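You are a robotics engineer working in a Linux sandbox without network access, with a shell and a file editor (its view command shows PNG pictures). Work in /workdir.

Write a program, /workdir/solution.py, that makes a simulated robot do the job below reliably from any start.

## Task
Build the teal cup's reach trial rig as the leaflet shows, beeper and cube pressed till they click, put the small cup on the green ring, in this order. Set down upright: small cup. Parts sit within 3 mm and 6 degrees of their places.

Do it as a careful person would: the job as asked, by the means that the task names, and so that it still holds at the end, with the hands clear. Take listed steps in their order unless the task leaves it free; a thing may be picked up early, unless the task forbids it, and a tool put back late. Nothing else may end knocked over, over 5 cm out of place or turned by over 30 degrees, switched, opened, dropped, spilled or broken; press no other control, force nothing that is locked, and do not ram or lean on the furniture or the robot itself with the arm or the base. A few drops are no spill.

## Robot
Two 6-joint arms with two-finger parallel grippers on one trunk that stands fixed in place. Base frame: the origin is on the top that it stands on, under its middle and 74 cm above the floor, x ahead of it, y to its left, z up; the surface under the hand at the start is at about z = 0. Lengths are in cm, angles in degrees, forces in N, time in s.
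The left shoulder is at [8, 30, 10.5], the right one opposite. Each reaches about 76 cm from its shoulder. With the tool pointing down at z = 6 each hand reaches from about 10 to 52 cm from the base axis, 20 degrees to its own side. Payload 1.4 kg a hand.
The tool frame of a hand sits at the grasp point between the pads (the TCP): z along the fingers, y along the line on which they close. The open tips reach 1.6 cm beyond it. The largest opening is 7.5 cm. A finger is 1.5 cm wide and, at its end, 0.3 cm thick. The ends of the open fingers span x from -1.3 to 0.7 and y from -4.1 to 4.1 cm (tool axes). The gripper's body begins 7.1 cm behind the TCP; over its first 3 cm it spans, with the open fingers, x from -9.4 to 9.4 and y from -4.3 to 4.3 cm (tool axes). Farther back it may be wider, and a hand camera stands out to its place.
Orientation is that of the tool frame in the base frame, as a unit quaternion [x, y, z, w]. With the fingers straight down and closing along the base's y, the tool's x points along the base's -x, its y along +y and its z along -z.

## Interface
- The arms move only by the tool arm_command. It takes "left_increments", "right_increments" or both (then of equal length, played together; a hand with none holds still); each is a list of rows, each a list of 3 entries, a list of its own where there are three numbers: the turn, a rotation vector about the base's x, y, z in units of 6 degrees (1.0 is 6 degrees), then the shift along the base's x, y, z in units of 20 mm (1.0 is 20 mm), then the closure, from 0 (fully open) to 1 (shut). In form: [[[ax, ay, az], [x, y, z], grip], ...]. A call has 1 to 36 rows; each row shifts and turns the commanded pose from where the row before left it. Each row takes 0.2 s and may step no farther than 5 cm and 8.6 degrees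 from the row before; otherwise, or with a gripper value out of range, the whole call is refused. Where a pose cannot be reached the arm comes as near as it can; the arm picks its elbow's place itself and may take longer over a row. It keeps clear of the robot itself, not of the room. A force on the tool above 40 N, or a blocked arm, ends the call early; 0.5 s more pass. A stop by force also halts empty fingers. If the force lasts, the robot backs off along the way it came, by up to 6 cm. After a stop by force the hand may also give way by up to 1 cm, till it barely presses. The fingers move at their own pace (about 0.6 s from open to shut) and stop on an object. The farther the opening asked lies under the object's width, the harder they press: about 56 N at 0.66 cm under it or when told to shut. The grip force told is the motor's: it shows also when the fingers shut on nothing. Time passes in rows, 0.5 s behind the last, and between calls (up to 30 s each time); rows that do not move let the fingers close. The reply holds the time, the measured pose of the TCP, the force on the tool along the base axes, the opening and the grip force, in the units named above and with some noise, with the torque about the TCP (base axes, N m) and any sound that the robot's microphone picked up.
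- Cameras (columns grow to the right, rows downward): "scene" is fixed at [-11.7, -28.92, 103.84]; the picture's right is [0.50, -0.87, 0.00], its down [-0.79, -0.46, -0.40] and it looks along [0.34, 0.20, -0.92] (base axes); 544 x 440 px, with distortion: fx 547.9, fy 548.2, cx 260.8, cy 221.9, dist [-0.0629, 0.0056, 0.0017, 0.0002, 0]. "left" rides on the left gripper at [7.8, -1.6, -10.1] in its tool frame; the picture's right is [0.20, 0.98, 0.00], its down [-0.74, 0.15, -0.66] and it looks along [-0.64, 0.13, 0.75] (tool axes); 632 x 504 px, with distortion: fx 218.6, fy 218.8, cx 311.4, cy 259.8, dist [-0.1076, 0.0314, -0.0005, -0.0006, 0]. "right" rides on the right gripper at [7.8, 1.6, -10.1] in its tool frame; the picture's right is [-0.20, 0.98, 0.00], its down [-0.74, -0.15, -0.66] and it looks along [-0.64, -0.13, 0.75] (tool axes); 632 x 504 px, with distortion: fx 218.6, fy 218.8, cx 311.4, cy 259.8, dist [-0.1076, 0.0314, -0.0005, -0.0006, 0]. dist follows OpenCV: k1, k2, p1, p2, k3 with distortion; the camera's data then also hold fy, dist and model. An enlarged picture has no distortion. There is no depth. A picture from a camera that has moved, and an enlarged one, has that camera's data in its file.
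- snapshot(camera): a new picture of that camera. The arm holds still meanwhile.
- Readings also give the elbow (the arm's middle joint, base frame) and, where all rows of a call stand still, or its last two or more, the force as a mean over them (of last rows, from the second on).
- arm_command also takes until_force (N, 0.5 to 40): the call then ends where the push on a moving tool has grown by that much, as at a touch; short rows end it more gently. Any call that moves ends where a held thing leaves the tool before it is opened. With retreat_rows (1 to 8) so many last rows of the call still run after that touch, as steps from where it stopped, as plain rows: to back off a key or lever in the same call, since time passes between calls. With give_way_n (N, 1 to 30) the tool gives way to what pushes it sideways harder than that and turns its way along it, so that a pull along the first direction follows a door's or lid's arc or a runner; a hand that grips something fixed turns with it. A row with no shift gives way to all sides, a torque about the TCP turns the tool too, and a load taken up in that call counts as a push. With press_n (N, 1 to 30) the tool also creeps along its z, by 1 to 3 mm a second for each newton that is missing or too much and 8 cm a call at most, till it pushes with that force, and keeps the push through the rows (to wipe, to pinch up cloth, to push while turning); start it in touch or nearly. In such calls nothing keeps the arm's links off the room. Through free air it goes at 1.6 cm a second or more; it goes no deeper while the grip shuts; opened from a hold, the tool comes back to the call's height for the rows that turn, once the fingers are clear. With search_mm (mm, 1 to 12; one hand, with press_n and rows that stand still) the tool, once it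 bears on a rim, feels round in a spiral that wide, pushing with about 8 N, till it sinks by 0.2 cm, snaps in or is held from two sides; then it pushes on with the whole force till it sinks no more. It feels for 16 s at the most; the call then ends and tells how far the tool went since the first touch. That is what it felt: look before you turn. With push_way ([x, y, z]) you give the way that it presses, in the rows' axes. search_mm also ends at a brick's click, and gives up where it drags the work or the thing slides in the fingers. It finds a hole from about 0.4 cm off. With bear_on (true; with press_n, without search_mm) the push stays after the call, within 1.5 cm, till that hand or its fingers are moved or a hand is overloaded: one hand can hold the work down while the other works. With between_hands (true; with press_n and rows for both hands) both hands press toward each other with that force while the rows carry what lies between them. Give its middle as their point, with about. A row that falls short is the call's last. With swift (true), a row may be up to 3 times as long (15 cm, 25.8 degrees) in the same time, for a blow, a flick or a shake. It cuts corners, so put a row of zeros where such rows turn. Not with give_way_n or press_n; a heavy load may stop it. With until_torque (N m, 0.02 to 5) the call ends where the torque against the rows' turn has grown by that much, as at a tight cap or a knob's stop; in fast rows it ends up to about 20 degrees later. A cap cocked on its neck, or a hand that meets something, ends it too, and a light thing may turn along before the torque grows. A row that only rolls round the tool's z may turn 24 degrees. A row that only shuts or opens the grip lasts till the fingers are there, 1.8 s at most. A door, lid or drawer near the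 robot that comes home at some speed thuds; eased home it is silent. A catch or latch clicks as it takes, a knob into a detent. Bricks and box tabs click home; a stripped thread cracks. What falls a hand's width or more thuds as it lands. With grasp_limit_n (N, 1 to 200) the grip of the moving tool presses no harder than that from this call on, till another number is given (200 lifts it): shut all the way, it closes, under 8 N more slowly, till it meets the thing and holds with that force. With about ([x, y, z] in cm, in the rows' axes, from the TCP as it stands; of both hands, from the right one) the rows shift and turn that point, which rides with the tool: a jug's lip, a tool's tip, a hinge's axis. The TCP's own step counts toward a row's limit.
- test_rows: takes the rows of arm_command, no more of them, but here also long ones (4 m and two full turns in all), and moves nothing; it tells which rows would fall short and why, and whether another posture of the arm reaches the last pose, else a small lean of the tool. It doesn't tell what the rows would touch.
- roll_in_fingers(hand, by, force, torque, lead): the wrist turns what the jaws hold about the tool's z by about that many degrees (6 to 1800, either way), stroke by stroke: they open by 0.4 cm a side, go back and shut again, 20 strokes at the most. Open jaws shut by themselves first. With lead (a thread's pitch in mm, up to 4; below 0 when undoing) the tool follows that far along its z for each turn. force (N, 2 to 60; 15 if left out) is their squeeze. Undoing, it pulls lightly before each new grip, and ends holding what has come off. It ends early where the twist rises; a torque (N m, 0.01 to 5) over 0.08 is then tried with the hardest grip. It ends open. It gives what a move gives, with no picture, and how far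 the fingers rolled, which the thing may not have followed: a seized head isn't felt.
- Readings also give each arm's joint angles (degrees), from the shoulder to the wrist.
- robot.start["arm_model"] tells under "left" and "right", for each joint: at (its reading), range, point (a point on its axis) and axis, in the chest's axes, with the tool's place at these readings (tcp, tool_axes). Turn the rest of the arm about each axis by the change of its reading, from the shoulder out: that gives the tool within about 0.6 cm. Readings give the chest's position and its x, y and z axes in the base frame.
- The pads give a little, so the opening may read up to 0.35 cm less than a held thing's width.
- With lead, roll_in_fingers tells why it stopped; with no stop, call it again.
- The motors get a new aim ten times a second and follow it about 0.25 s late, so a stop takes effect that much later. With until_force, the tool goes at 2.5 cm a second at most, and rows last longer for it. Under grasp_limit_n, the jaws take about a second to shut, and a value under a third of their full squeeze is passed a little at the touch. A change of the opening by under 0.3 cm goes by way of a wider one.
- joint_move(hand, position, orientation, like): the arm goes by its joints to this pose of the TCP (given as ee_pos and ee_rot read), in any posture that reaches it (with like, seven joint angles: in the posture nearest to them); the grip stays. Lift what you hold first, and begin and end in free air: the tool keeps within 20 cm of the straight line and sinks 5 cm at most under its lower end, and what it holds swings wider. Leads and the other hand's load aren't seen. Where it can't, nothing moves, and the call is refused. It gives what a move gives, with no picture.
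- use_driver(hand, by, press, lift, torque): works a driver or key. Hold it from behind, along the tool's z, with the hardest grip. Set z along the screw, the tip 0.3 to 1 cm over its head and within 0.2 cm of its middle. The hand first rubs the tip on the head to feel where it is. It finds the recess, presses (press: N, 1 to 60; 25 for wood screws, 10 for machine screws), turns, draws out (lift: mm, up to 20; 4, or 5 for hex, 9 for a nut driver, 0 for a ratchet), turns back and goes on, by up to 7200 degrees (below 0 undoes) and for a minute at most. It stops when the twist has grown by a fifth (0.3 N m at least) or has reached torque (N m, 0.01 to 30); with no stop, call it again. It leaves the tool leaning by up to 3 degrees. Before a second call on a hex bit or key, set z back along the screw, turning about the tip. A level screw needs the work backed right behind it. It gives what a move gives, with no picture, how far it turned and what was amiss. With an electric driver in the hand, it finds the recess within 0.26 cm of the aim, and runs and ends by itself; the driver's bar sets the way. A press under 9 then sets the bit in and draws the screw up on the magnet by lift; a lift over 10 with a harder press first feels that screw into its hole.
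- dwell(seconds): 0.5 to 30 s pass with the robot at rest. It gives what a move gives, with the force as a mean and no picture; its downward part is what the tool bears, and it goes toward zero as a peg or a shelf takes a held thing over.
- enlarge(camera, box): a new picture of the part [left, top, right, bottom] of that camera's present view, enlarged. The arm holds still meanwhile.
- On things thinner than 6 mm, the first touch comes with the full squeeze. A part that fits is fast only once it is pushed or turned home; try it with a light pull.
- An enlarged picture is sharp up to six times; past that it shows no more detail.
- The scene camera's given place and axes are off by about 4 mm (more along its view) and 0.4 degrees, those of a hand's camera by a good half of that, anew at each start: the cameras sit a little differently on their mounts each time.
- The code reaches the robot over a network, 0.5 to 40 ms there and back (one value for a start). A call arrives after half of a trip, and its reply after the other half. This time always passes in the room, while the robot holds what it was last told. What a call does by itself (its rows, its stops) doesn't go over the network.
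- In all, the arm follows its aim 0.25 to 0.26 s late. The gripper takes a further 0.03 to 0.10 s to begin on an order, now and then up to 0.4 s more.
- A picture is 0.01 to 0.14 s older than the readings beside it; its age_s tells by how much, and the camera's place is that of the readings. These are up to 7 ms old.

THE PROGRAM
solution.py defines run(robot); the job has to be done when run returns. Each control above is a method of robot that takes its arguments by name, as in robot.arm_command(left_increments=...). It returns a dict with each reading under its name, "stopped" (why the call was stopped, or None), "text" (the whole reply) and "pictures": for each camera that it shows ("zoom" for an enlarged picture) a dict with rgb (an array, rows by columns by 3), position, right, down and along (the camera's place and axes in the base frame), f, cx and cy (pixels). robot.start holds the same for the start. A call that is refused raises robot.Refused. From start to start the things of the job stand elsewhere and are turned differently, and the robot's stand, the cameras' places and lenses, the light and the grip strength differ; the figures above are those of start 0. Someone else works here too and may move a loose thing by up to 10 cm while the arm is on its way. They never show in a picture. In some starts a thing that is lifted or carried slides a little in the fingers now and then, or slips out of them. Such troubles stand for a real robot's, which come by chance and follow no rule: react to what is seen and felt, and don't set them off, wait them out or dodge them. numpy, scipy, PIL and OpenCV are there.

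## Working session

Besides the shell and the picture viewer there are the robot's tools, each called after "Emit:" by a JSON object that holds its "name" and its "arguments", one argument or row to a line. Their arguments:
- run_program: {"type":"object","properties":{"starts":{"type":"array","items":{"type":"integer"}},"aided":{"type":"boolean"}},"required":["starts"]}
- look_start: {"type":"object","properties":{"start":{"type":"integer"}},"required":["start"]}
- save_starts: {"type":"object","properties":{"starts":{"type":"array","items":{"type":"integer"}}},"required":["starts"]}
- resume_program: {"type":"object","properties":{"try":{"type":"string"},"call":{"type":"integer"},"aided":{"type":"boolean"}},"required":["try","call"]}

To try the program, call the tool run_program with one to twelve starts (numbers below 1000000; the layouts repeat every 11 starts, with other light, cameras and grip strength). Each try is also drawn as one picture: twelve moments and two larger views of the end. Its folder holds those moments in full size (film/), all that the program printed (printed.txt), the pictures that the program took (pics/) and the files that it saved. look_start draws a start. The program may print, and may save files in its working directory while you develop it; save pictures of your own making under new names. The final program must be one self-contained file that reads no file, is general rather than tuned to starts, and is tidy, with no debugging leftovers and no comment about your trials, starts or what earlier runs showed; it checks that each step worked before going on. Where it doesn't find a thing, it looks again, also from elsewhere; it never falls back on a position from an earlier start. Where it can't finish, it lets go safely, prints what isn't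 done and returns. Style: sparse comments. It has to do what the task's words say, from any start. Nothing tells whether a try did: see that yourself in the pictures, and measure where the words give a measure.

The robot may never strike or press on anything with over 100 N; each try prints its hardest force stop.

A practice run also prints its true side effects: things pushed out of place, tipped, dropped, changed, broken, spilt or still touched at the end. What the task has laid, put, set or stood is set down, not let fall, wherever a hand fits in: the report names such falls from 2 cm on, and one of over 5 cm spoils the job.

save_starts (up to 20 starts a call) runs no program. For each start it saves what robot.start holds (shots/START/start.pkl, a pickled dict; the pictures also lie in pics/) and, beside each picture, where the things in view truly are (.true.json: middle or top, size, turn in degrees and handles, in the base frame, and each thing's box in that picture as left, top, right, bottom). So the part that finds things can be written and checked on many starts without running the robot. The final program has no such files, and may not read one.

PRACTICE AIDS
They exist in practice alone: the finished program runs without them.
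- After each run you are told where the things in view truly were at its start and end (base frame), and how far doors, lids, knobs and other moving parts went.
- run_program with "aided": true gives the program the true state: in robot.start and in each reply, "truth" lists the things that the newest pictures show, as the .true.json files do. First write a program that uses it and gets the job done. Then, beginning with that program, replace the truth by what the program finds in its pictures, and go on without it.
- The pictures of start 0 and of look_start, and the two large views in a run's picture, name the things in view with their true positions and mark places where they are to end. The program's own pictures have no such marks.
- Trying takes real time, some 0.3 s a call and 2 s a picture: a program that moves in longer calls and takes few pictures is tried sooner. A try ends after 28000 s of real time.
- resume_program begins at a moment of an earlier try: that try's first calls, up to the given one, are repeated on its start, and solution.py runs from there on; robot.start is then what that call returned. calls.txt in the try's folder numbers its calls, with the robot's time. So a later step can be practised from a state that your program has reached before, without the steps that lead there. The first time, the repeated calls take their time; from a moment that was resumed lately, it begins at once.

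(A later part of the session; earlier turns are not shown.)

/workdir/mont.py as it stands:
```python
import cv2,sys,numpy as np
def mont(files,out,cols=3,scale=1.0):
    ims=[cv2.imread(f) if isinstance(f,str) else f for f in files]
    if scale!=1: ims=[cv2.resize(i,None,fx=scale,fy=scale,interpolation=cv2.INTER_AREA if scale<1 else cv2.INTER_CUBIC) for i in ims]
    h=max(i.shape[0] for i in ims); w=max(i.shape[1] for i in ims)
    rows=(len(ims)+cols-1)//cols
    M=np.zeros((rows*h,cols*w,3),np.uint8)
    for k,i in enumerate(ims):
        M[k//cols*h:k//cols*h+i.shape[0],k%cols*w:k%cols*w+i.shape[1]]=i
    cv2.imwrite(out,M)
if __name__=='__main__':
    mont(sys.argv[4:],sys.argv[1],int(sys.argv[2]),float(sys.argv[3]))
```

```bash
cd /workdir && sed -n 260,540p src/g_job.py; cat debug.py; cat inject.py
```

```text
            self.doubted = thing.centre
            arm.straight(raised(arm.now, above))
            return False
        arm.settle(target(), (0, 0, 0), tolerance, 4)
        return True

    def pick(self, thing):
        """Takes a part into the hand, having first set it upright if it has fallen over."""
        arm, world, part = self.arm, self.world, PARTS[thing.kind]
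        for _ in range(8):
            arm.clicked, self.turn = False, None
            if world.held:
                self.put_down(self.rest, None)
                thing.pose = raised(thing.pose, -world.gap_under(thing, thing.pose))
            if thing.strayed:
                self.examine(thing)
            grasp, self.rest = self.choose_righting(thing) if tilt_of(thing.pose) > 25 else (self.choose_grasp(thing), None)
            if not self.close_in(thing, grasp):
                continue
            self.origin = thing.pose, thing.carrier
            height = max(part.lift, part.entry + 1.5) if norm(self.offset(thing)[:2]) < 1.2 else part.lift
            world.take(thing, grasp)
            arm.jaws(0, grasp_limit_n=part.squeeze)
            if not (self.is_held() and self.lift(thing, height)):
                self.release(self.origin[1])
            elif self.rest is None:
                return
        raise Trouble(f"the {thing.name} could not be picked up")

    def lift(self, thing, height):
        """Lifts a gripped part clear. False if it slid too far for a safe hold and was set down again."""
        arm, floor, first, rise = self.arm, self.origin[0][2, 3], self.tip, 0.0
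        for _ in range(3):
            arm.straight(raised(arm.now, height - rise), stride=1.0)
            self.see_held()
            rise = thing.place[2] - floor
            if norm(self.tip - first) > PARTS[thing.kind].slide:
                arm.straight(raised(arm.now, -rise), stride=1.0, free=False)
                self.world.carry()
                rise = thing.place[2] - floor
                if rise < 0.3:
                    return False
            elif rise > height - 0.6:
                break
        return True

    def is_held(self):
        width = PARTS[self.world.held.kind].width
        return abs(self.arm.opening - width) < min(0.45, width / 2)

    def keep_hold(self):
        if not self.is_held():
            raise Trouble(f"the {self.world.held.name} has left the fingers")

    def put_down(self, pose, carrier):
        """Sets the held part down at a pose that is not on the rig."""
        arm, world, thing = self.arm, self.world, self.world.held
        above = raised(pose, PARTS[thing.kind].lift)
        self.travel(arm.solve(above @ inverse(world.grip), self.tip)[0])
        self.see_held()
        world.take_bearings()
        arm.settle(above @ inverse(world.grip), self.tip, 2 * self.tolerance(thing), 3)
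        arm.straight(raised(pose, -0.25) @ inverse(world.grip), self.tip, stride=0.8, free=False)
        self.release(carrier)

    def release(self, carrier):
        arm, thing = self.arm, self.world.held
        self.world.leave(carrier)
        arm.jaws(min(7.5, max(arm.opening, PARTS[thing.kind].width) + 1.4))
        arm.straight(raised(arm.now, thing.top + CLEAR - arm.now[2, 3]), stride=1.0)

    # ---- putting in place

    def choose_turn(self, thing):
        """Which of the part's like turns on its seat suits the arm best."""
        part, tip = PARTS[thing.kind], self.world.grip[:3, 3]
        turns = np.array([frame(yaw=yaw) for yaw in range(0, 360, part.period)])
        poses = self.seat(thing) @ turns @ inverse(self.world.grip)
        held, self.world.held = self.world.held, None
        q, cost = self.planner.rate(poses, min(7.5, part.width + 1.4), tip, without=thing)
        cost += self.planner.rate(raised(poses, part.entry + 0.3), part.width, tip, without=thing)[1]
        self.world.held = held
        cost[1:] += TURNING * (thing.kind not in ROUND)
        return turns[(cost + np.abs(q[:, 5] - self.arm.q[5]) / 300).argmin()]

    def offset(self, thing):
        """How far a part is from its place, in the axes of that place."""
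        self.world.carry()
        return apply(inverse(self.seat(thing)), thing.place)

    def over_seat(self, height, shift=(0, 0)):
        """The tool's pose that puts the held part so high over its place."""
        return self.seat(self.world.held) @ frame((*shift, height)) @ self.turn @ inverse(self.world.grip)

    @property
    def tip(self):
        return self.world.grip[:3, 3]

    @staticmethod
    def tolerance(thing):
        if thing.kind in ROUND:
            return spread([0.045, 0.045, 0.12] if thing.kind == "beeper" else [0.07, 0.07, 0.15], [1.2, 1.2, 12])
        return spread([0.045, 0.045, 0.12], [0.7, 0.7, 0.35 if thing.kind in ("screen", "rail") else 1.0])

    def line_up(self, thing, shift):
        """Brings the held part just over its seat and measures it there."""
        arm, entry, tolerance = self.arm, PARTS[thing.kind].entry, self.tolerance(thing)
        for _ in range(8):
            if self.has_clicked(thing):
                return
            if norm(self.offset(thing)[:2]) > 1.5 or self.turn is None:
                self.turn = self.choose_turn(thing)
                self.travel(arm.solve(self.over_seat(entry + 2.0), self.tip)[0])
                self.see_seat()
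                continue
            arm.straight(self.over_seat(entry + 0.35), self.tip, stride=1.0)
            arm.settle(self.over_seat(entry + 0.3), self.tip, 2 * tolerance, 3)
            if self.see_seat() and norm(self.offset(thing)[:2]) < 0.5 and self.offset(thing)[2] > entry - 0.1:
                arm.settle(self.over_seat(entry + 0.25, shift), self.tip, tolerance)
                return
        raise Trouble(f"the {thing.name} could not be lined up")

    def insert(self, thing, shift):
        """Lowers the held part in stages and presses it home, unless it catches on something."""
        arm, part = self.arm, PARTS[thing.kind]
        first = max(part.entry - 0.7, 0)
        for height in np.linspace(first, 0, int(np.ceil(first / 2.8)) + 1):
            if self.has_clicked(thing):
                break
            if height == first:
                arm.nudge(self.over_seat(height, shift), self.tip, self.tolerance(thing) * [1, 1, 1, 2, 2, 1], free=False)
            else:
                arm.straight(self.over_seat(height), self.tip, stride=0.8, free=False)
            for force in (4, 8):
                if self.offset(thing)[2] > height + 0.25:
                    arm.push(-force * UP, self.tip)
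            if self.offset(thing)[2] > height + 0.3 and not arm.clicked:
                break
        if arm.clicked or self.offset(thing)[2] < 0.3:
            for force in (part.force / 2, part.force, 18, 26, 34):
                if force <= part.force or part.clicks and not arm.clicked:
                    arm.push(-force * UP, self.tip)
        arm.push(-1 * UP, self.tip)
        return self.has_clicked(thing) if part.clicks else self.see_seat() and self.is_home(thing)

    def set_down(self, thing):
        """Lowers a part that has no seat to guide it until it just touches, and centres it there."""
        arm = self.arm
        arm.straight(self.over_seat(0.2), self.tip, stride=0.8)
        for attempt in range(5):
            arm.settle(self.over_seat(0.15), self.tip, self.tolerance(thing))
            if not self.see_seat():
                return False
            if self.is_home(thing, 0.11 + 0.02 * attempt):
                return True
        return False

    def place(self, thing):
        arm, part = self.arm, PARTS[thing.kind]
        self.turn = None
        for attempt in range(8):
            shift = 0.08 * (attempt > 1) * np.array([np.cos(2.4 * attempt), np.sin(2.4 * attempt)])
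            self.line_up(thing, shift)
            if self.insert(thing, shift) if part.force else self.set_down(thing):
                return self.release(self.things["base"])
            self.keep_hold()
            arm.straight(raised(arm.now, max(0, part.entry + 0.5 - self.offset(thing)[2])), stride=1.0, free=False)
        raise Trouble(f"the {thing.name} did not go into its place")

    def is_home(self, thing, slack=0.3):
        if norm(self.offset(thing)[:2]) > slack or tilt_of(thing.pose) > 5:
            return False
        foot = hull_points(thing)
        return apply(inverse(self.seat(thing)) @ thing.pose, foot[foot[:, 2] == thing.low[2]])[:, 2].max() < 0.4

    def is_near(self, thing):
        offset = self.offset(thing)
        return self.turn is not None and norm(offset[:2]) < 1.2 and offset[2] < PARTS[thing.kind].entry + 3.5

    def has_clicked(self, thing):
        self.arm.clicked &= PARTS[thing.kind].clicks and self.is_near(thing)
        return self.arm.clicked

    def see_mounted(self, thing):
        """Measures a part that has been let go of in its place, from other sides too if need be."""
        world, base = self.world, self.things["base"]
        offset = self.offset(thing)
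        thing.pose = self.seat(thing) @ frame((*offset[:2] * (thing.kind == "cup"), 0)) @ self.turn
        own = {t: self.play(t) for t in self.mounted}
        world.unsettle("base", 0.1, 0.5)
        world.snapshot()
        for rank in range(3):
            if world.confirm([base, thing], own, self.mounted, {thing: 4 * own[thing]}):
                return self.is_home(thing, 0.25)
            self.look_at(thing.place, rank)
            if not world.confirm([base], {}):
                world.seek(base)
        return False

    def recover(self):
        """Gets the hand into free air. A part that has left it is taken to be right below, until it is seen."""
        thing = self.world.held
        if thing and (self.has_clicked(thing) or not self.is_held()):
            near = self.is_near(thing)
            self.release(self.things["base"] if near else None)
            if not near:
                thing.pose, thing.strayed = self.world.standing(thing), True
        else:
            self.arm.back_off(3)

    def mount(self, thing):
        if thing not in self.mounted:
            if not self.world.held or self.rest is not None:
                self.pick(thing)
            self.place(thing)
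        clicked, seen = self.has_clicked(thing), self.see_mounted(thing)
        if not (clicked if PARTS[thing.kind].clicks else seen):
            thing.carrier, thing.strayed = None, thing.strayed or not seen
            raise Trouble(f"the {thing.name} is not home")

    # ---- the whole job

    def persist(self, step, *args, tries=8):
        for _ in range(tries):
            try:
                if self.troubled:
                    self.recover()
                self.troubled = False
                return step(*args)
            except (Trouble, self.robot.Refused) as trouble:
                print(f"Setback: {trouble}.")
                self.troubled = True
        raise Lost("too many setbacks")

    def assign_sockets(self):
        """The post nearer to the base goes first, into the socket that lies farther from the board."""
        base, board = self.things["base"], self.things["board"]
        posts = sorted(("post 1", "post 2"), key=lambda name: norm(self.things[name].place - base.place))
        far = -np.sign(apply(inverse(base.pose), board.place)[0])
        self.sockets = {posts[0]: far, posts[1]: -far}

    def build(self):
        self.park_left_arm()
        self.persist(self.survey)
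        self.assign_sockets()
        self.persist(self.scout, self.things["beeper"])
        for name in ("beeper", *self.sockets, "screen", "rail", "cube", "cup"):
            self.persist(self.mount, self.things[name])
            self.done.append(name)

    def withdraw(self):
        """Sets down whatever is still held, back where it came from if possible, and takes the hand away from the rig."""
        thing = self.world.held
        if thing:
            place, spots = self.origin, self.planner.free_spots(thing)
            if spots:
                self.origin = frame(spots[0], yaw_of(thing.pose)), None
            self.put_down(*place)
        if "base" in self.things:
            self.travel(self.planner.viewpoints(self.things["base"].place + 8 * UP)[0])


def run(robot):
    job = Job(robot)
    for stage in (job.build, partial(job.persist, job.withdraw, tries=3)):
        try:
            stage()
        except (Lost, robot.Refused) as reason:
            print(f"Stopped: {reason}.")
    left = [name for name in (*KIT, "cup") if name not in job.done]
    print("Not in place: " + ", ".join(left) if left else "The rig is built and the cup is on its ring.")


# ================= DEBUG (not part of the final program)
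import pickle, time, traceback, sys
np.set_printoptions(precision=2, suppress=True, linewidth=200)
LOG = []; STATE = dict(n=0, call=0, truth=None, job=None, pic=0)
def _draw(fit, k):
    v = fit.views[k]; im = v.rgb[:, :, ::-1].astype('u1').copy()
    for o in fit.found:
        if o.view is v:
            good = (o.quality > 0.3) & (np.abs(o.error()) < 1.2)
            for p, g in zip(o.pixels, good):
                cv2.circle(im, tuple(np.rint(p * 16).astype(int)), 14, (0, 255, 0) if g else (255, 0, 255), -1, cv2.LINE_AA, 4)
    return im
SEEN = {}
def _truth(out):
    STATE['truth'] = out['truth']; job = STATE['job']; held = job and job.world.held
    names = dict(base='trial base', post='slotted post', screen='orange screen', rail='top rail', cube='marker cube', beeper='blue beeper', cup='small cup')
    for t in out['truth']:
        if 'centre' not in t: continue
        c = np.array(t['centre']); old = SEEN.setdefault(t['name'], [])
        if held and names[held.kind] == t['name']: STATE['was'] = t['name'], STATE['call']
        recent = STATE.get('was', (0, 0))[0] == t['name'] and STATE['call'] - STATE['was'][1] < 4
        if not recent and len(old) > (t['name'] == 'slotted post') and min(norm(c - o) for o in old) > 0.45: print('   !! MOVED', STATE['call'], t['name'], old[-1], '->', c, t.get('yaw'), t.get('tilt'))
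        old.append(c)
class Spy:
    def __init__(s, r): s.r = r; s.start = r.start; s.Refused = r.Refused
    def __getattr__(s, name):
        f = getattr(s.r, name)
        def g(**kw):
            out = f(**kw); STATE['call'] += 1
            if out.get('truth'): _truth(out)
            if 'right_contact_force' in out: STATE['reply'] = out
            LOG.append((name, kw, {k: v for k, v in out.items() if k != 'pictures'}))
            extra = [l for l in out.get('text', '').split('\n') if l and not l.startswith(('time', 'left', 'right', 'chest', 'taken')) and 'times; it has' not in l]
            if extra or out.get('stopped'): print('   !!', STATE['call'], name, out.get('stopped'), extra)
            return out
        return g
def _wrap(cls, name, after, before=None):
    f = getattr(cls, name)
    def g(s, *a, **k):
        pre = before(s, *a, **k) if before else None
        out = f(s, *a, **k); after(s, out, pre, *a, **k); return out
    setattr(cls, name, g)
def _rel(job):
    t = job.world.held
    if not t: return ''
    job.world.carry(); S = job.seat(t); d = apply(inverse(S), t.place)
    tw = twist_between(S, t.pose)
    return f'rel {d} tilt {t.pose[:2, 2] / DEG} yaw {wrap(yaw_of(t.pose) - yaw_of(S), PARTS[t.kind].period):.1f}' if norm(d[:2]) < 2 else ''
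def _cmd(s, out, pre, aims, *a, **k):
    LOG.append(('state', s.aim.copy(), s.q.copy(), s.bias.copy(), pre))
    if VERBOSE: print(f'    [{STATE["call"]}] {sys._getframe(3).f_code.co_name if sys._getframe(2).f_code.co_name=="follow" else sys._getframe(2).f_code.co_name} at {s.now[:3,3]} lead {s.aim - s.q} F {np.array(STATE['reply']['right_contact_force'])} w {s.opening} {_rel(STATE["job"])}')
_wrap(Arm, 'command', _cmd, lambda s, *a, **k: (s.aim.copy(), s.q.copy()))
def _refine(s, out, pre, *a, **k):
    if STATE.get('quiet'): return
    STATE['n'] += 1
    txt = ' '.join(f'{s.things[k].name}:{s.support(s.things[k])[0]:.2f}/{s.support(s.things[k])[1]:.0f}' for k in s.used)
    tw = twist_between(s.first['camera'], s.camera)
    print(f'  fit{STATE["n"]} [{STATE["call"]}] v{len(s.views)} {txt} dcam {tw[:3]} {tw[3:] / DEG}')
    cv2.imwrite(f'fit{STATE["n"]:03d}.jpg', _draw(s, len(s.views) - 1))
_wrap(Fit, 'refine', _refine)
def _accept(s, out, pre, fit):
    if s.held and norm(twist_between(pre, s.grip) / spread(0.45, 4)) > 1: print('   !! SLID', s.held.name, twist_between(pre, s.grip) / spread(1, 1))
    if s.held: print('     grip', s.grip[:3, 3], 'd', twist_between(pre, s.grip) / spread(1, 1), _rel(STATE['job']))
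_wrap(World, 'accept', _accept, lambda s, fit: s.grip)
def _snap(s, out, pre):
    a = s.arm; LOG.append(('world', STATE['call'], dict(q=a.q.copy(), error=a.error.copy(), cov=s.covariance.copy(), eye=s.eye, opening=a.opening, grip=s.grip, held=s.held and s.held.name,
        things={n: (t.pose, getattr(t.carrier, 'name', t.carrier)) for n, t in s.things.items()})))
_wrap(World, 'snapshot', _snap)
def _say(tag):
    def f(s, *a, **k): print(f'== {tag} {a[0].name if a else ""} call {STATE["call"]} t={STATE["reply"]["time"]} cpu={time.process_time():.0f}')
    return f
def _placed(s, out, pre, t):
    S = s.seat(t); print('   placed', t.name, apply(inverse(S), t.place), t.pose[:2, 2] / DEG, 'err', s.arm.error[:10])
    if t.name.split()[0] == STOP_AFTER and (t.kind != 'post' or all(s.things[n].carrier is s.things['base'] for n in s.sockets)): raise SystemExit
_wrap(Job, 'pick', lambda *a, **k: None, _say('pick')); _wrap(Job, 'place', lambda *a, **k: None, _say('place')); _wrap(Job, 'mount', _placed)
_wrap(Job, 'insert', lambda s, out, pre, *a: print('   inserted', out))
_wrap(Job, 'set_down', lambda s, out, pre, *a: print('   inserted', out))
_wrap(Job, 'recover', lambda *a, **k: None, lambda s: print('   !! recover', STATE['call']))
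_wrap(Job, 'look_at', lambda *a, **k: None, lambda s, *a: print('   !! look_at', STATE['call']) if s.sockets else None)
def _slide(s, out, pre):
    STATE['quiet'] = False; d = norm(s.grip[:3, 3] - pre[:3, 3])
    if d > 0.1: print('   !! SCAN', STATE['call'], s.held.name, round(d, 1))
_wrap(World, 'follow_slide', _slide, lambda s: (STATE.update(quiet=True), s.grip)[1])
_wrap(Job, 'find', lambda *a, **k: None, lambda s, t: print('   !! find', t.name))
def _surveyed(s, *a, **k): print({n: (t.place.round(1).tolist(), round(yaw_of(t.pose))) for n, t in s.things.items()})
_wrap(Job, 'survey', _surveyed)
_wrap(Job, 'choose_grasp', lambda s, out, pre, t: print('   grasp yaw', round(np.arctan2(-(t.pose @ out)[0, 1], (t.pose @ out)[1, 1]) / DEG), 'lean', round(-np.arcsin(out[2, 0]) / DEG)))
_wrap(Job, '__init__', lambda s, *a, **k: STATE.update(job=s))
_run = run
def run(robot):
    out = sys.stdout; sys.stdout = open('debug.txt', 'w'); end = 'OK'
    try: _run(Spy(robot))
    except SystemExit: pass
    except Exception as e: traceback.print_exc(file=sys.stdout); end = repr(e)
    finally:
        pickle.dump((LOG, {k: v for k, v in robot.start.items() if k != 'pictures'}), open('log.pkl', 'wb'))
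        sys.stdout.close(); sys.stdout = out; print(end, ''.join(l[:120] for l in open('debug.txt') if ('!!' in l or 'Setback' in l or l.startswith(('Stopped', 'Not in'))) and 'heard: snap' not in l and 'look_at' not in l and 'recover' not in l and 'SCAN' not in l and 'left the fingers' not in l)[:900])

# ================= FAULT INJECTION (practice only)
_rng = np.random.default_rng(); _count = {}
def _drop(s, thing):
    arm, world = s.arm, s.world
    a, b = thing.place.copy(), s.things['base'].place
    for _ in range(600):
        p = a + _rng.uniform(0.2, 1.2) * (b - a) + _rng.normal(size=3) * 3
        p[2] = world.ground(p) + _rng.uniform(1.5, 3.5) + 1.0
        T = arm.now @ frame(s.tip); yaw = np.arctan2(-T[0, 1], T[1, 1]) / DEG + _rng.normal() * 20
        tilt = _rng.uniform(*TILTS.get(thing.kind, (10, 30) if thing.kind == 'post' else (45, 85)))
        pose = frame(p, yaw) @ tool_frame((0, 0, 0), 0, -np.arcsin(inverse(world.grip)[2, 0]) / DEG + tilt * _rng.choice([1, -1])) @ frame(-apply(world.grip, thing.middle))
        pose = raised(pose, thing.middle[2] * np.cos(tilt * DEG))
        q, cost = s.planner.rate(pose[None], 7.5)
        if cost[0] < 0.6 and pose[2, 2] < -0.35: break
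    else: raise Trouble('no drop pose')
    s.travel(q[0]); print('   !! DROP', thing.name, STATE['call'], p.round(1), round(tilt))
    arm.jaws(7.5); arm.straight(raised(arm.now, 5)); arm.jaws(0); s.turn = None
_place = Job.place
def place(s, thing):
    k = _count[thing.kind] = _count.get(thing.kind, 0) + 1
    if k <= DROPS.get(thing.kind, 0):
        _drop(s, thing); s.keep_hold()
    _place(s, thing)
Job.place = place
def scatter(s):
    s.park_left_arm(); s.survey(); s.assign_sockets(); s.scout(s.things['beeper'])
    s.things['rail'].pose0 = None; _seat = s.seat; s.seat = lambda t: s.things['base'].pose @ frame((0, 0, 6)) if t.kind == 'cube' else _seat(t)
    for name in ('beeper', 'cube', *s.sockets, 'cup'):
        t = s.things[name]
        try:
            s.pick(t); _drop(s, t); s.recover(); s.arm.jaws(6)
            for rank in (0, 1): s.look_at(t.centre, rank); s.world.take_bearings(t); print('   !! DATA', STATE['call'], name)
            u = _true(t)
            if u:
                t.pose = frame((*u[0][:2], 0)); s.look_at(np.array(u[0]), 0); s.world.take_bearings(t); print('   !! DATA', STATE['call'], name)
                s.world.enlarge(np.array(u[0]) + 1.0 * t.radius * np.vstack([np.eye(3), -np.eye(3)]))
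                if s.world.seek(t): print('   !! SEEK', t.centre.round(1), round(tilt_of(t.pose)), 'true', u)
                else: print('   !! NOSEEK true', u)
        except (Trouble, Lost) as e: 
            print('   !! FAIL', e); s.recover()
            if s.world.held: s.put_down(*s.origin)
if DROPS.get('scatter'): Job.build = scatter
def _true(t):
    names = dict(post='slotted post', screen='orange screen', rail='top rail', cube='marker cube', beeper='blue beeper', cup='small cup')
    c = [u for u in STATE['truth'] or [] if u['name'] == names[t.kind]]
    if not c: return None
    u = min(c, key=lambda u: norm(np.array(u['centre']) - t.centre)); return u['centre'], u.get('yaw'), u.get('tilt')
_wrap(Job, 'examine', lambda s, out, pre, t: print('   !! EXAM', STATE['call'], t.name, t.centre.round(1), round(tilt_of(t.pose)), t.strayed, 'true', _true(t)))
_wrap(Job, 'choose_righting', lambda s, out, pre, t: print('   !! RIGHT', round(-np.arcsin((t.pose @ out[0])[2, 0]) / DEG), '>', round(-np.arcsin((out[1] @ out[0])[2, 0]) / DEG), 'at', out[1][:3, 3].round(), 'tilt', round(tilt_of(out[1]))))
```

```bash
cd /workdir && cat dev.py; cat t47.py; grep -H "SCAN" runs/0[12]*/debug.txt | awk '{print}' | head -80
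```

```text
import glob,json,pickle,os,time,sys
for f in sorted(glob.glob('/workdir/src/[a-z]_*.py')): exec(compile(open(f).read(),f,'exec'))
from mont import mont
np.set_printoptions(precision=2,suppress=True,linewidth=170)
def loadpic(f):
    f=f[:-4] if f.endswith('.png') else f
    P=json.load(open(f+'.json')); P['rgb']=cv2.imread(f+'.png')[:,:,::-1].copy(); return P
NAMES={'trial base':'base','slotted post':'post','orange screen':'screen','top rail':'rail','marker cube':'cube','blue beeper':'beeper','small cup':'cup'}
def truth_things(tr):
    out={}
    for t in tr:
        if t['name'] in NAMES:
            n=NAMES[t['name']]
            if n=='post': n='post 2' if 'post 1' in out else 'post 1'
            out[n]=Thing(n,frame([*t['centre'][:2],t['foot_top_z'][0]],t['yaw']))
    if all(k in out for k in KIT):
        A=np.array([KIT[k] for k in KIT]); B=np.array([out[k].place[:2] for k in KIT]); a=A-A.mean(0); b=B-B.mean(0)
        yaw=np.arctan2((a[:,0]*b[:,1]-a[:,1]*b[:,0]).sum(),(a*b).sum())/DEG
        T=frame((0,0,0),yaw); T[:2,3]=B.mean(0)-T[:2,:2]@A.mean(0); out['board']=Thing('board',T)
    return out
def draw(fit,k=0,s=1,outs=None):
    v=fit.views[k]; im=cv2.resize(v.rgb[:,:,::-1].astype('u1'),None,fx=s,fy=s,interpolation=cv2.INTER_CUBIC)
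    for o in (fit.found if outs is None else outs):
        if o.view is v:
            good=(o.quality>0.3)&(np.abs(o.error())<1.2) if hasattr(o,'quality') else np.ones(len(o.pixels),bool)
            for p,g in zip(o.pixels,good):
                cv2.circle(im,tuple(np.rint(((p+.5)*s-.5)*16).astype(int)),16 if s==1 else 22,(0,255,0) if g else (255,0,255),-1,cv2.LINE_AA,4)
    return im
def meas(r,h='right'):
    T=np.eye(4); T[:3,3]=r[h+'_ee_pos']; T[:3,:3]=Rotation.from_quat(r[h+'_ee_rot']).as_matrix(); return T
def shots_of(d):
    log=pickle.load(open(d+'/log.pkl','rb')); files=sorted(f for f in glob.glob(d+'/pics/*.png') if '/000_' not in f)
    out=[]; k=0
    for tag,cmd,r,p in log[1:]:
        if tag=='go': last=r
        if tag in('snap','zoom'):
            P=loadpic(files[k]); k+=1
            if tag=='snap': out.append(dict(r=last,cmd=cmd,views=[View(P)],truth=r.get('truth')))
            else: out[-1]['views'].append(View(P))
    return log[0][2],out

class FakeRobot:
    def __init__(s,start): s.start=start
def looks(d):
    """(call, world, truth) for each snapshot of a debug run."""
    LOG,st=pickle.load(open(d+'/log.pkl','rb')); st['pictures']={'right':loadpic(d+'/pics/000_right')}; truth=None
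    files=sorted(f for f in glob.glob(d+'/pics/*.png') if '/000_' not in f)
    shots=[e for e in LOG if e[0] in('snapshot','enlarge')]
    if len(files)!=len(shots): print('pictures',len(files),'calls',len(shots))
    k=-1
    for e in LOG:
        if e[0] in('snapshot','enlarge'): k+=1
        if e[0]=='snapshot': truth=e[2].get('truth')
        if e[0]=='world':
            c,s=e[1],e[2]
            def make(c=c,s=s,k=k):
                r=FakeRobot(st); a=Arm(r); a.q=s['q']; a.error=s['error'].copy(); a.opening=s['opening']; w=World(r,a); w.covariance=s['cov'].copy(); w.eye=s['eye']
                w.things={n:Thing(n,p) for n,(p,_) in s['things'].items()}
                for n,(_,by) in s['things'].items(): w.things[n].carrier=w.things.get(by,by)
                w.held=w.things.get(s['held']); w.grip=s['grip']; w.views=[View(loadpic(files[k]))]
                w.zooms=[View(loadpic(files[k+1]))] if k+1<len(files) and 'zoom' in files[k+1] else []
                return w
            yield c,s,make,truth
# post support by situation, true and displaced
from dev import *
from multiprocessing import Pool
import collections
import dev
if len(sys.argv)>1: exec(open(sys.argv[1]).read(),dev.__dict__)
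def one(d):
    out=[]; seen=collections.Counter()
    for c,s,make,truth in looks(d):
        if 'post 1' not in s['things']: continue
        w=None
        for n in ('post 1','post 2'):
            P,by=s['things'][n]; kind=by or ('free' if tilt_of(P)<5 else 'lying')
            if seen[kind]>=(5 if by else 8): continue
            w=w or make(); w.carry(); t=w.things[n]
            if norm(t.centre-w.camera[:3,3])>24 or not w.views[0].inside(apply(inverse(w.camera),t.centre),40): continue
            if not by and not any(u['name']=='slotted post' and norm(t.centre-u['centre'])<1.8 for u in truth): continue
            if by=='board' and c<8: continue
            own={t:w.in_hand(1.5) if by=='camera' else about(t,t.centre)*spread(.25,1.2)}
            f=w.fit([t],own).search().refine(); a=f.support(t); p=t.pose.copy(); f.undo()
            t.carrier=None; w.held=None; t.pose=frame(w.camera[:3,0]*[3.5,3.5,0])@t.pose; b=w.fit([t],{t:about(t,t.centre)*spread(.6,4)}).search().refine().support(t); w=None
            seen[kind]+=1; out.append((kind,a[0],b[0],a[1],d,c,p))
    return out
if __name__=='__main__':
    D=sorted(glob.glob('runs/027*')+glob.glob('runs/020*')+glob.glob('runs/025_start[134]'))
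    R=sum(Pool(2).map(one,D),[]); pickle.dump(R,open('tmp/t47_%s.pkl'%(sys.argv[1][4:-3] if len(sys.argv)>1 else 'now'),'wb'))
    for k in ('board','camera','base','free','lying'):
        a=np.array([r[1:4] for r in R if r[0]==k]); print(k,len(a),'true',np.percentile(a[:,0],[0,10,50,90]),'false',np.percentile(a[:,1],[50,90,100]),'n',np.median(a[:,2]).round())
runs/017_start100/debug.txt:   !! SCAN 101 screen 0.3
runs/017_start100/debug.txt:   !! SCAN 182 cube 0.6
runs/017_start25/debug.txt:   !! SCAN 191 cup 0.3
runs/017_start31/debug.txt:   !! SCAN 46 post 2 0.3
runs/017_start31/debug.txt:   !! SCAN 94 post 1 0.3
runs/017_start31/debug.txt:   !! SCAN 137 screen 0.3
runs/017_start31/debug.txt:   !! SCAN 199 cube 0.6
runs/017_start31/debug.txt:   !! SCAN 233 cup 0.3
runs/017_start31/debug.txt:   !! SCAN 235 cup 0.3
runs/018_start101/debug.txt:   !! SCAN 41 post 2 0.3
runs/018_start102/debug.txt:   !! SCAN 193 cup 0.3
runs/018_start102/debug.txt:   !! SCAN 196 cup 0.3
runs/018_start103/debug.txt:   !! SCAN 46 post 2 0.3
runs/018_start103/debug.txt:   !! SCAN 48 post 2 0.3
runs/018_start103/debug.txt:   !! SCAN 80 post 1 2.1
runs/018_start103/debug.txt:   !! SCAN 131 screen 0.3
runs/018_start103/debug.txt:   !! SCAN 204 cup 0.3
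runs/018_start104/debug.txt:   !! SCAN 100 screen 0.3
runs/018_start105/debug.txt:   !! SCAN 175 cube 0.3
runs/018_start106/debug.txt:   !! SCAN 96 screen 0.6
runs/018_start106/debug.txt:   !! SCAN 188 cup 0.3
runs/018_start107/debug.txt:   !! SCAN 74 post 1 0.3
runs/018_start107/debug.txt:   !! SCAN 103 screen 0.6
runs/018_start109/debug.txt:   !! SCAN 39 post 2 2.1
runs/018_start110/debug.txt:   !! SCAN 47 post 2 0.3
runs/018_start110/debug.txt:   !! SCAN 82 post 1 0.6
runs/018_start110/debug.txt:   !! SCAN 113 screen 0.6
runs/018_start110/debug.txt:   !! SCAN 190 cube 0.3
runs/018_start112/debug.txt:   !! SCAN 42 post 2 2.7
runs/018_start112/debug.txt:   !! SCAN 57 post 2 0.3
runs/019_start103/debug.txt:   !! SCAN 44 post 2 1.2
runs/019_start103/debug.txt:   !! SCAN 48 post 2 0.3
runs/019_start103/debug.txt:   !! SCAN 205 cup 0.3
runs/019_start109/debug.txt:   !! SCAN 44 post 2 0.3
runs/019_start109/debug.txt:   !! SCAN 186 cube 0.3
runs/019_start112/debug.txt:   !! SCAN 42 post 2 0.9
runs/019_start112/debug.txt:   !! SCAN 46 post 2 0.3
runs/019_start112/debug.txt:   !! SCAN 210 cup 0.9
runs/019_start113/debug.txt:   !! SCAN 176 cube 0.6
runs/019_start113/debug.txt:   !! SCAN 203 cup 0.3
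runs/019_start114/debug.txt:   !! SCAN 78 post 1 0.3
runs/019_start114/debug.txt:   !! SCAN 195 cube 0.3
runs/019_start114/debug.txt:   !! SCAN 197 cube 0.3
runs/019_start116/debug.txt:   !! SCAN 168 cube 0.3
runs/019_start117/debug.txt:   !! SCAN 125 screen 0.3
runs/019_start117/debug.txt:   !! SCAN 217 cup 0.3
runs/019_start119/debug.txt:   !! SCAN 43 post 2 2.1
runs/019_start119/debug.txt:   !! SCAN 45 post 2 1.8
runs/019_start119/debug.txt:   !! SCAN 112 screen 0.3
runs/019_start119/debug.txt:   !! SCAN 143 rail 0.3
runs/019_start120/debug.txt:   !! SCAN 208 cup 0.3
runs/019_start41/debug.txt:   !! SCAN 47 post 2 0.3
runs/020_start115/debug.txt:   !! SCAN 138 rail 0.3
runs/020_start118/debug.txt:   !! SCAN 134 rail 0.3
runs/020_start118/debug.txt:   !! SCAN 200 cup 0.6
runs/020_start122/debug.txt:   !! SCAN 139 screen 0.6
runs/024_start2/debug.txt:   !! SCAN 90 post 1 0.3
runs/025_start0/debug.txt:   !! SCAN 42 post 2 0.3
runs/025_start2/debug.txt:   !! SCAN 113 post 1 0.3
runs/025_start4/debug.txt:   !! SCAN 67 post 2 0.3
runs/027_start1/debug.txt:   !! SCAN 144 post 1 0.3
runs/027_start1/debug.txt:   !! SCAN 158 post 1 0.3
runs/027_start1/debug.txt:   !! SCAN 209 screen 0.3
runs/027_start2/debug.txt:   !! SCAN 205 post 1 0.3
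runs/027_start7/debug.txt:   !! SCAN 646 cup 0.3
runs/027_start8/debug.txt:   !! SCAN 653 cup 3.0
runs/027_start8/debug.txt:   !! SCAN 691 cup 0.3
runs/028_start123/debug.txt:   !! SCAN 81 post 1 0.3
runs/028_start124/debug.txt:   !! SCAN 46 post 2 0.3
runs/028_start124/debug.txt:   !! SCAN 139 rail 0.3
runs/028_start124/debug.txt:   !! SCAN 167 cube 0.9
runs/028_start124/debug.txt:   !! SCAN 191 cup 3.0
runs/028_start126/debug.txt:   !! SCAN 73 post 1 2.7
runs/028_start126/debug.txt:   !! SCAN 75 post 1 2.1
runs/028_start126/debug.txt:   !! SCAN 315 post 1 0.3
runs/028_start126/debug.txt:   !! SCAN 327 post 1 0.3
runs/028_start126/debug.txt:   !! SCAN 456 cup 0.3
runs/028_start127/debug.txt:   !! SCAN 50 post 2 2.7
runs/028_start127/debug.txt:   !! SCAN 220 cup 0.3
runs/028_start127/debug.txt:   !! SCAN 222 cup 0.3
```

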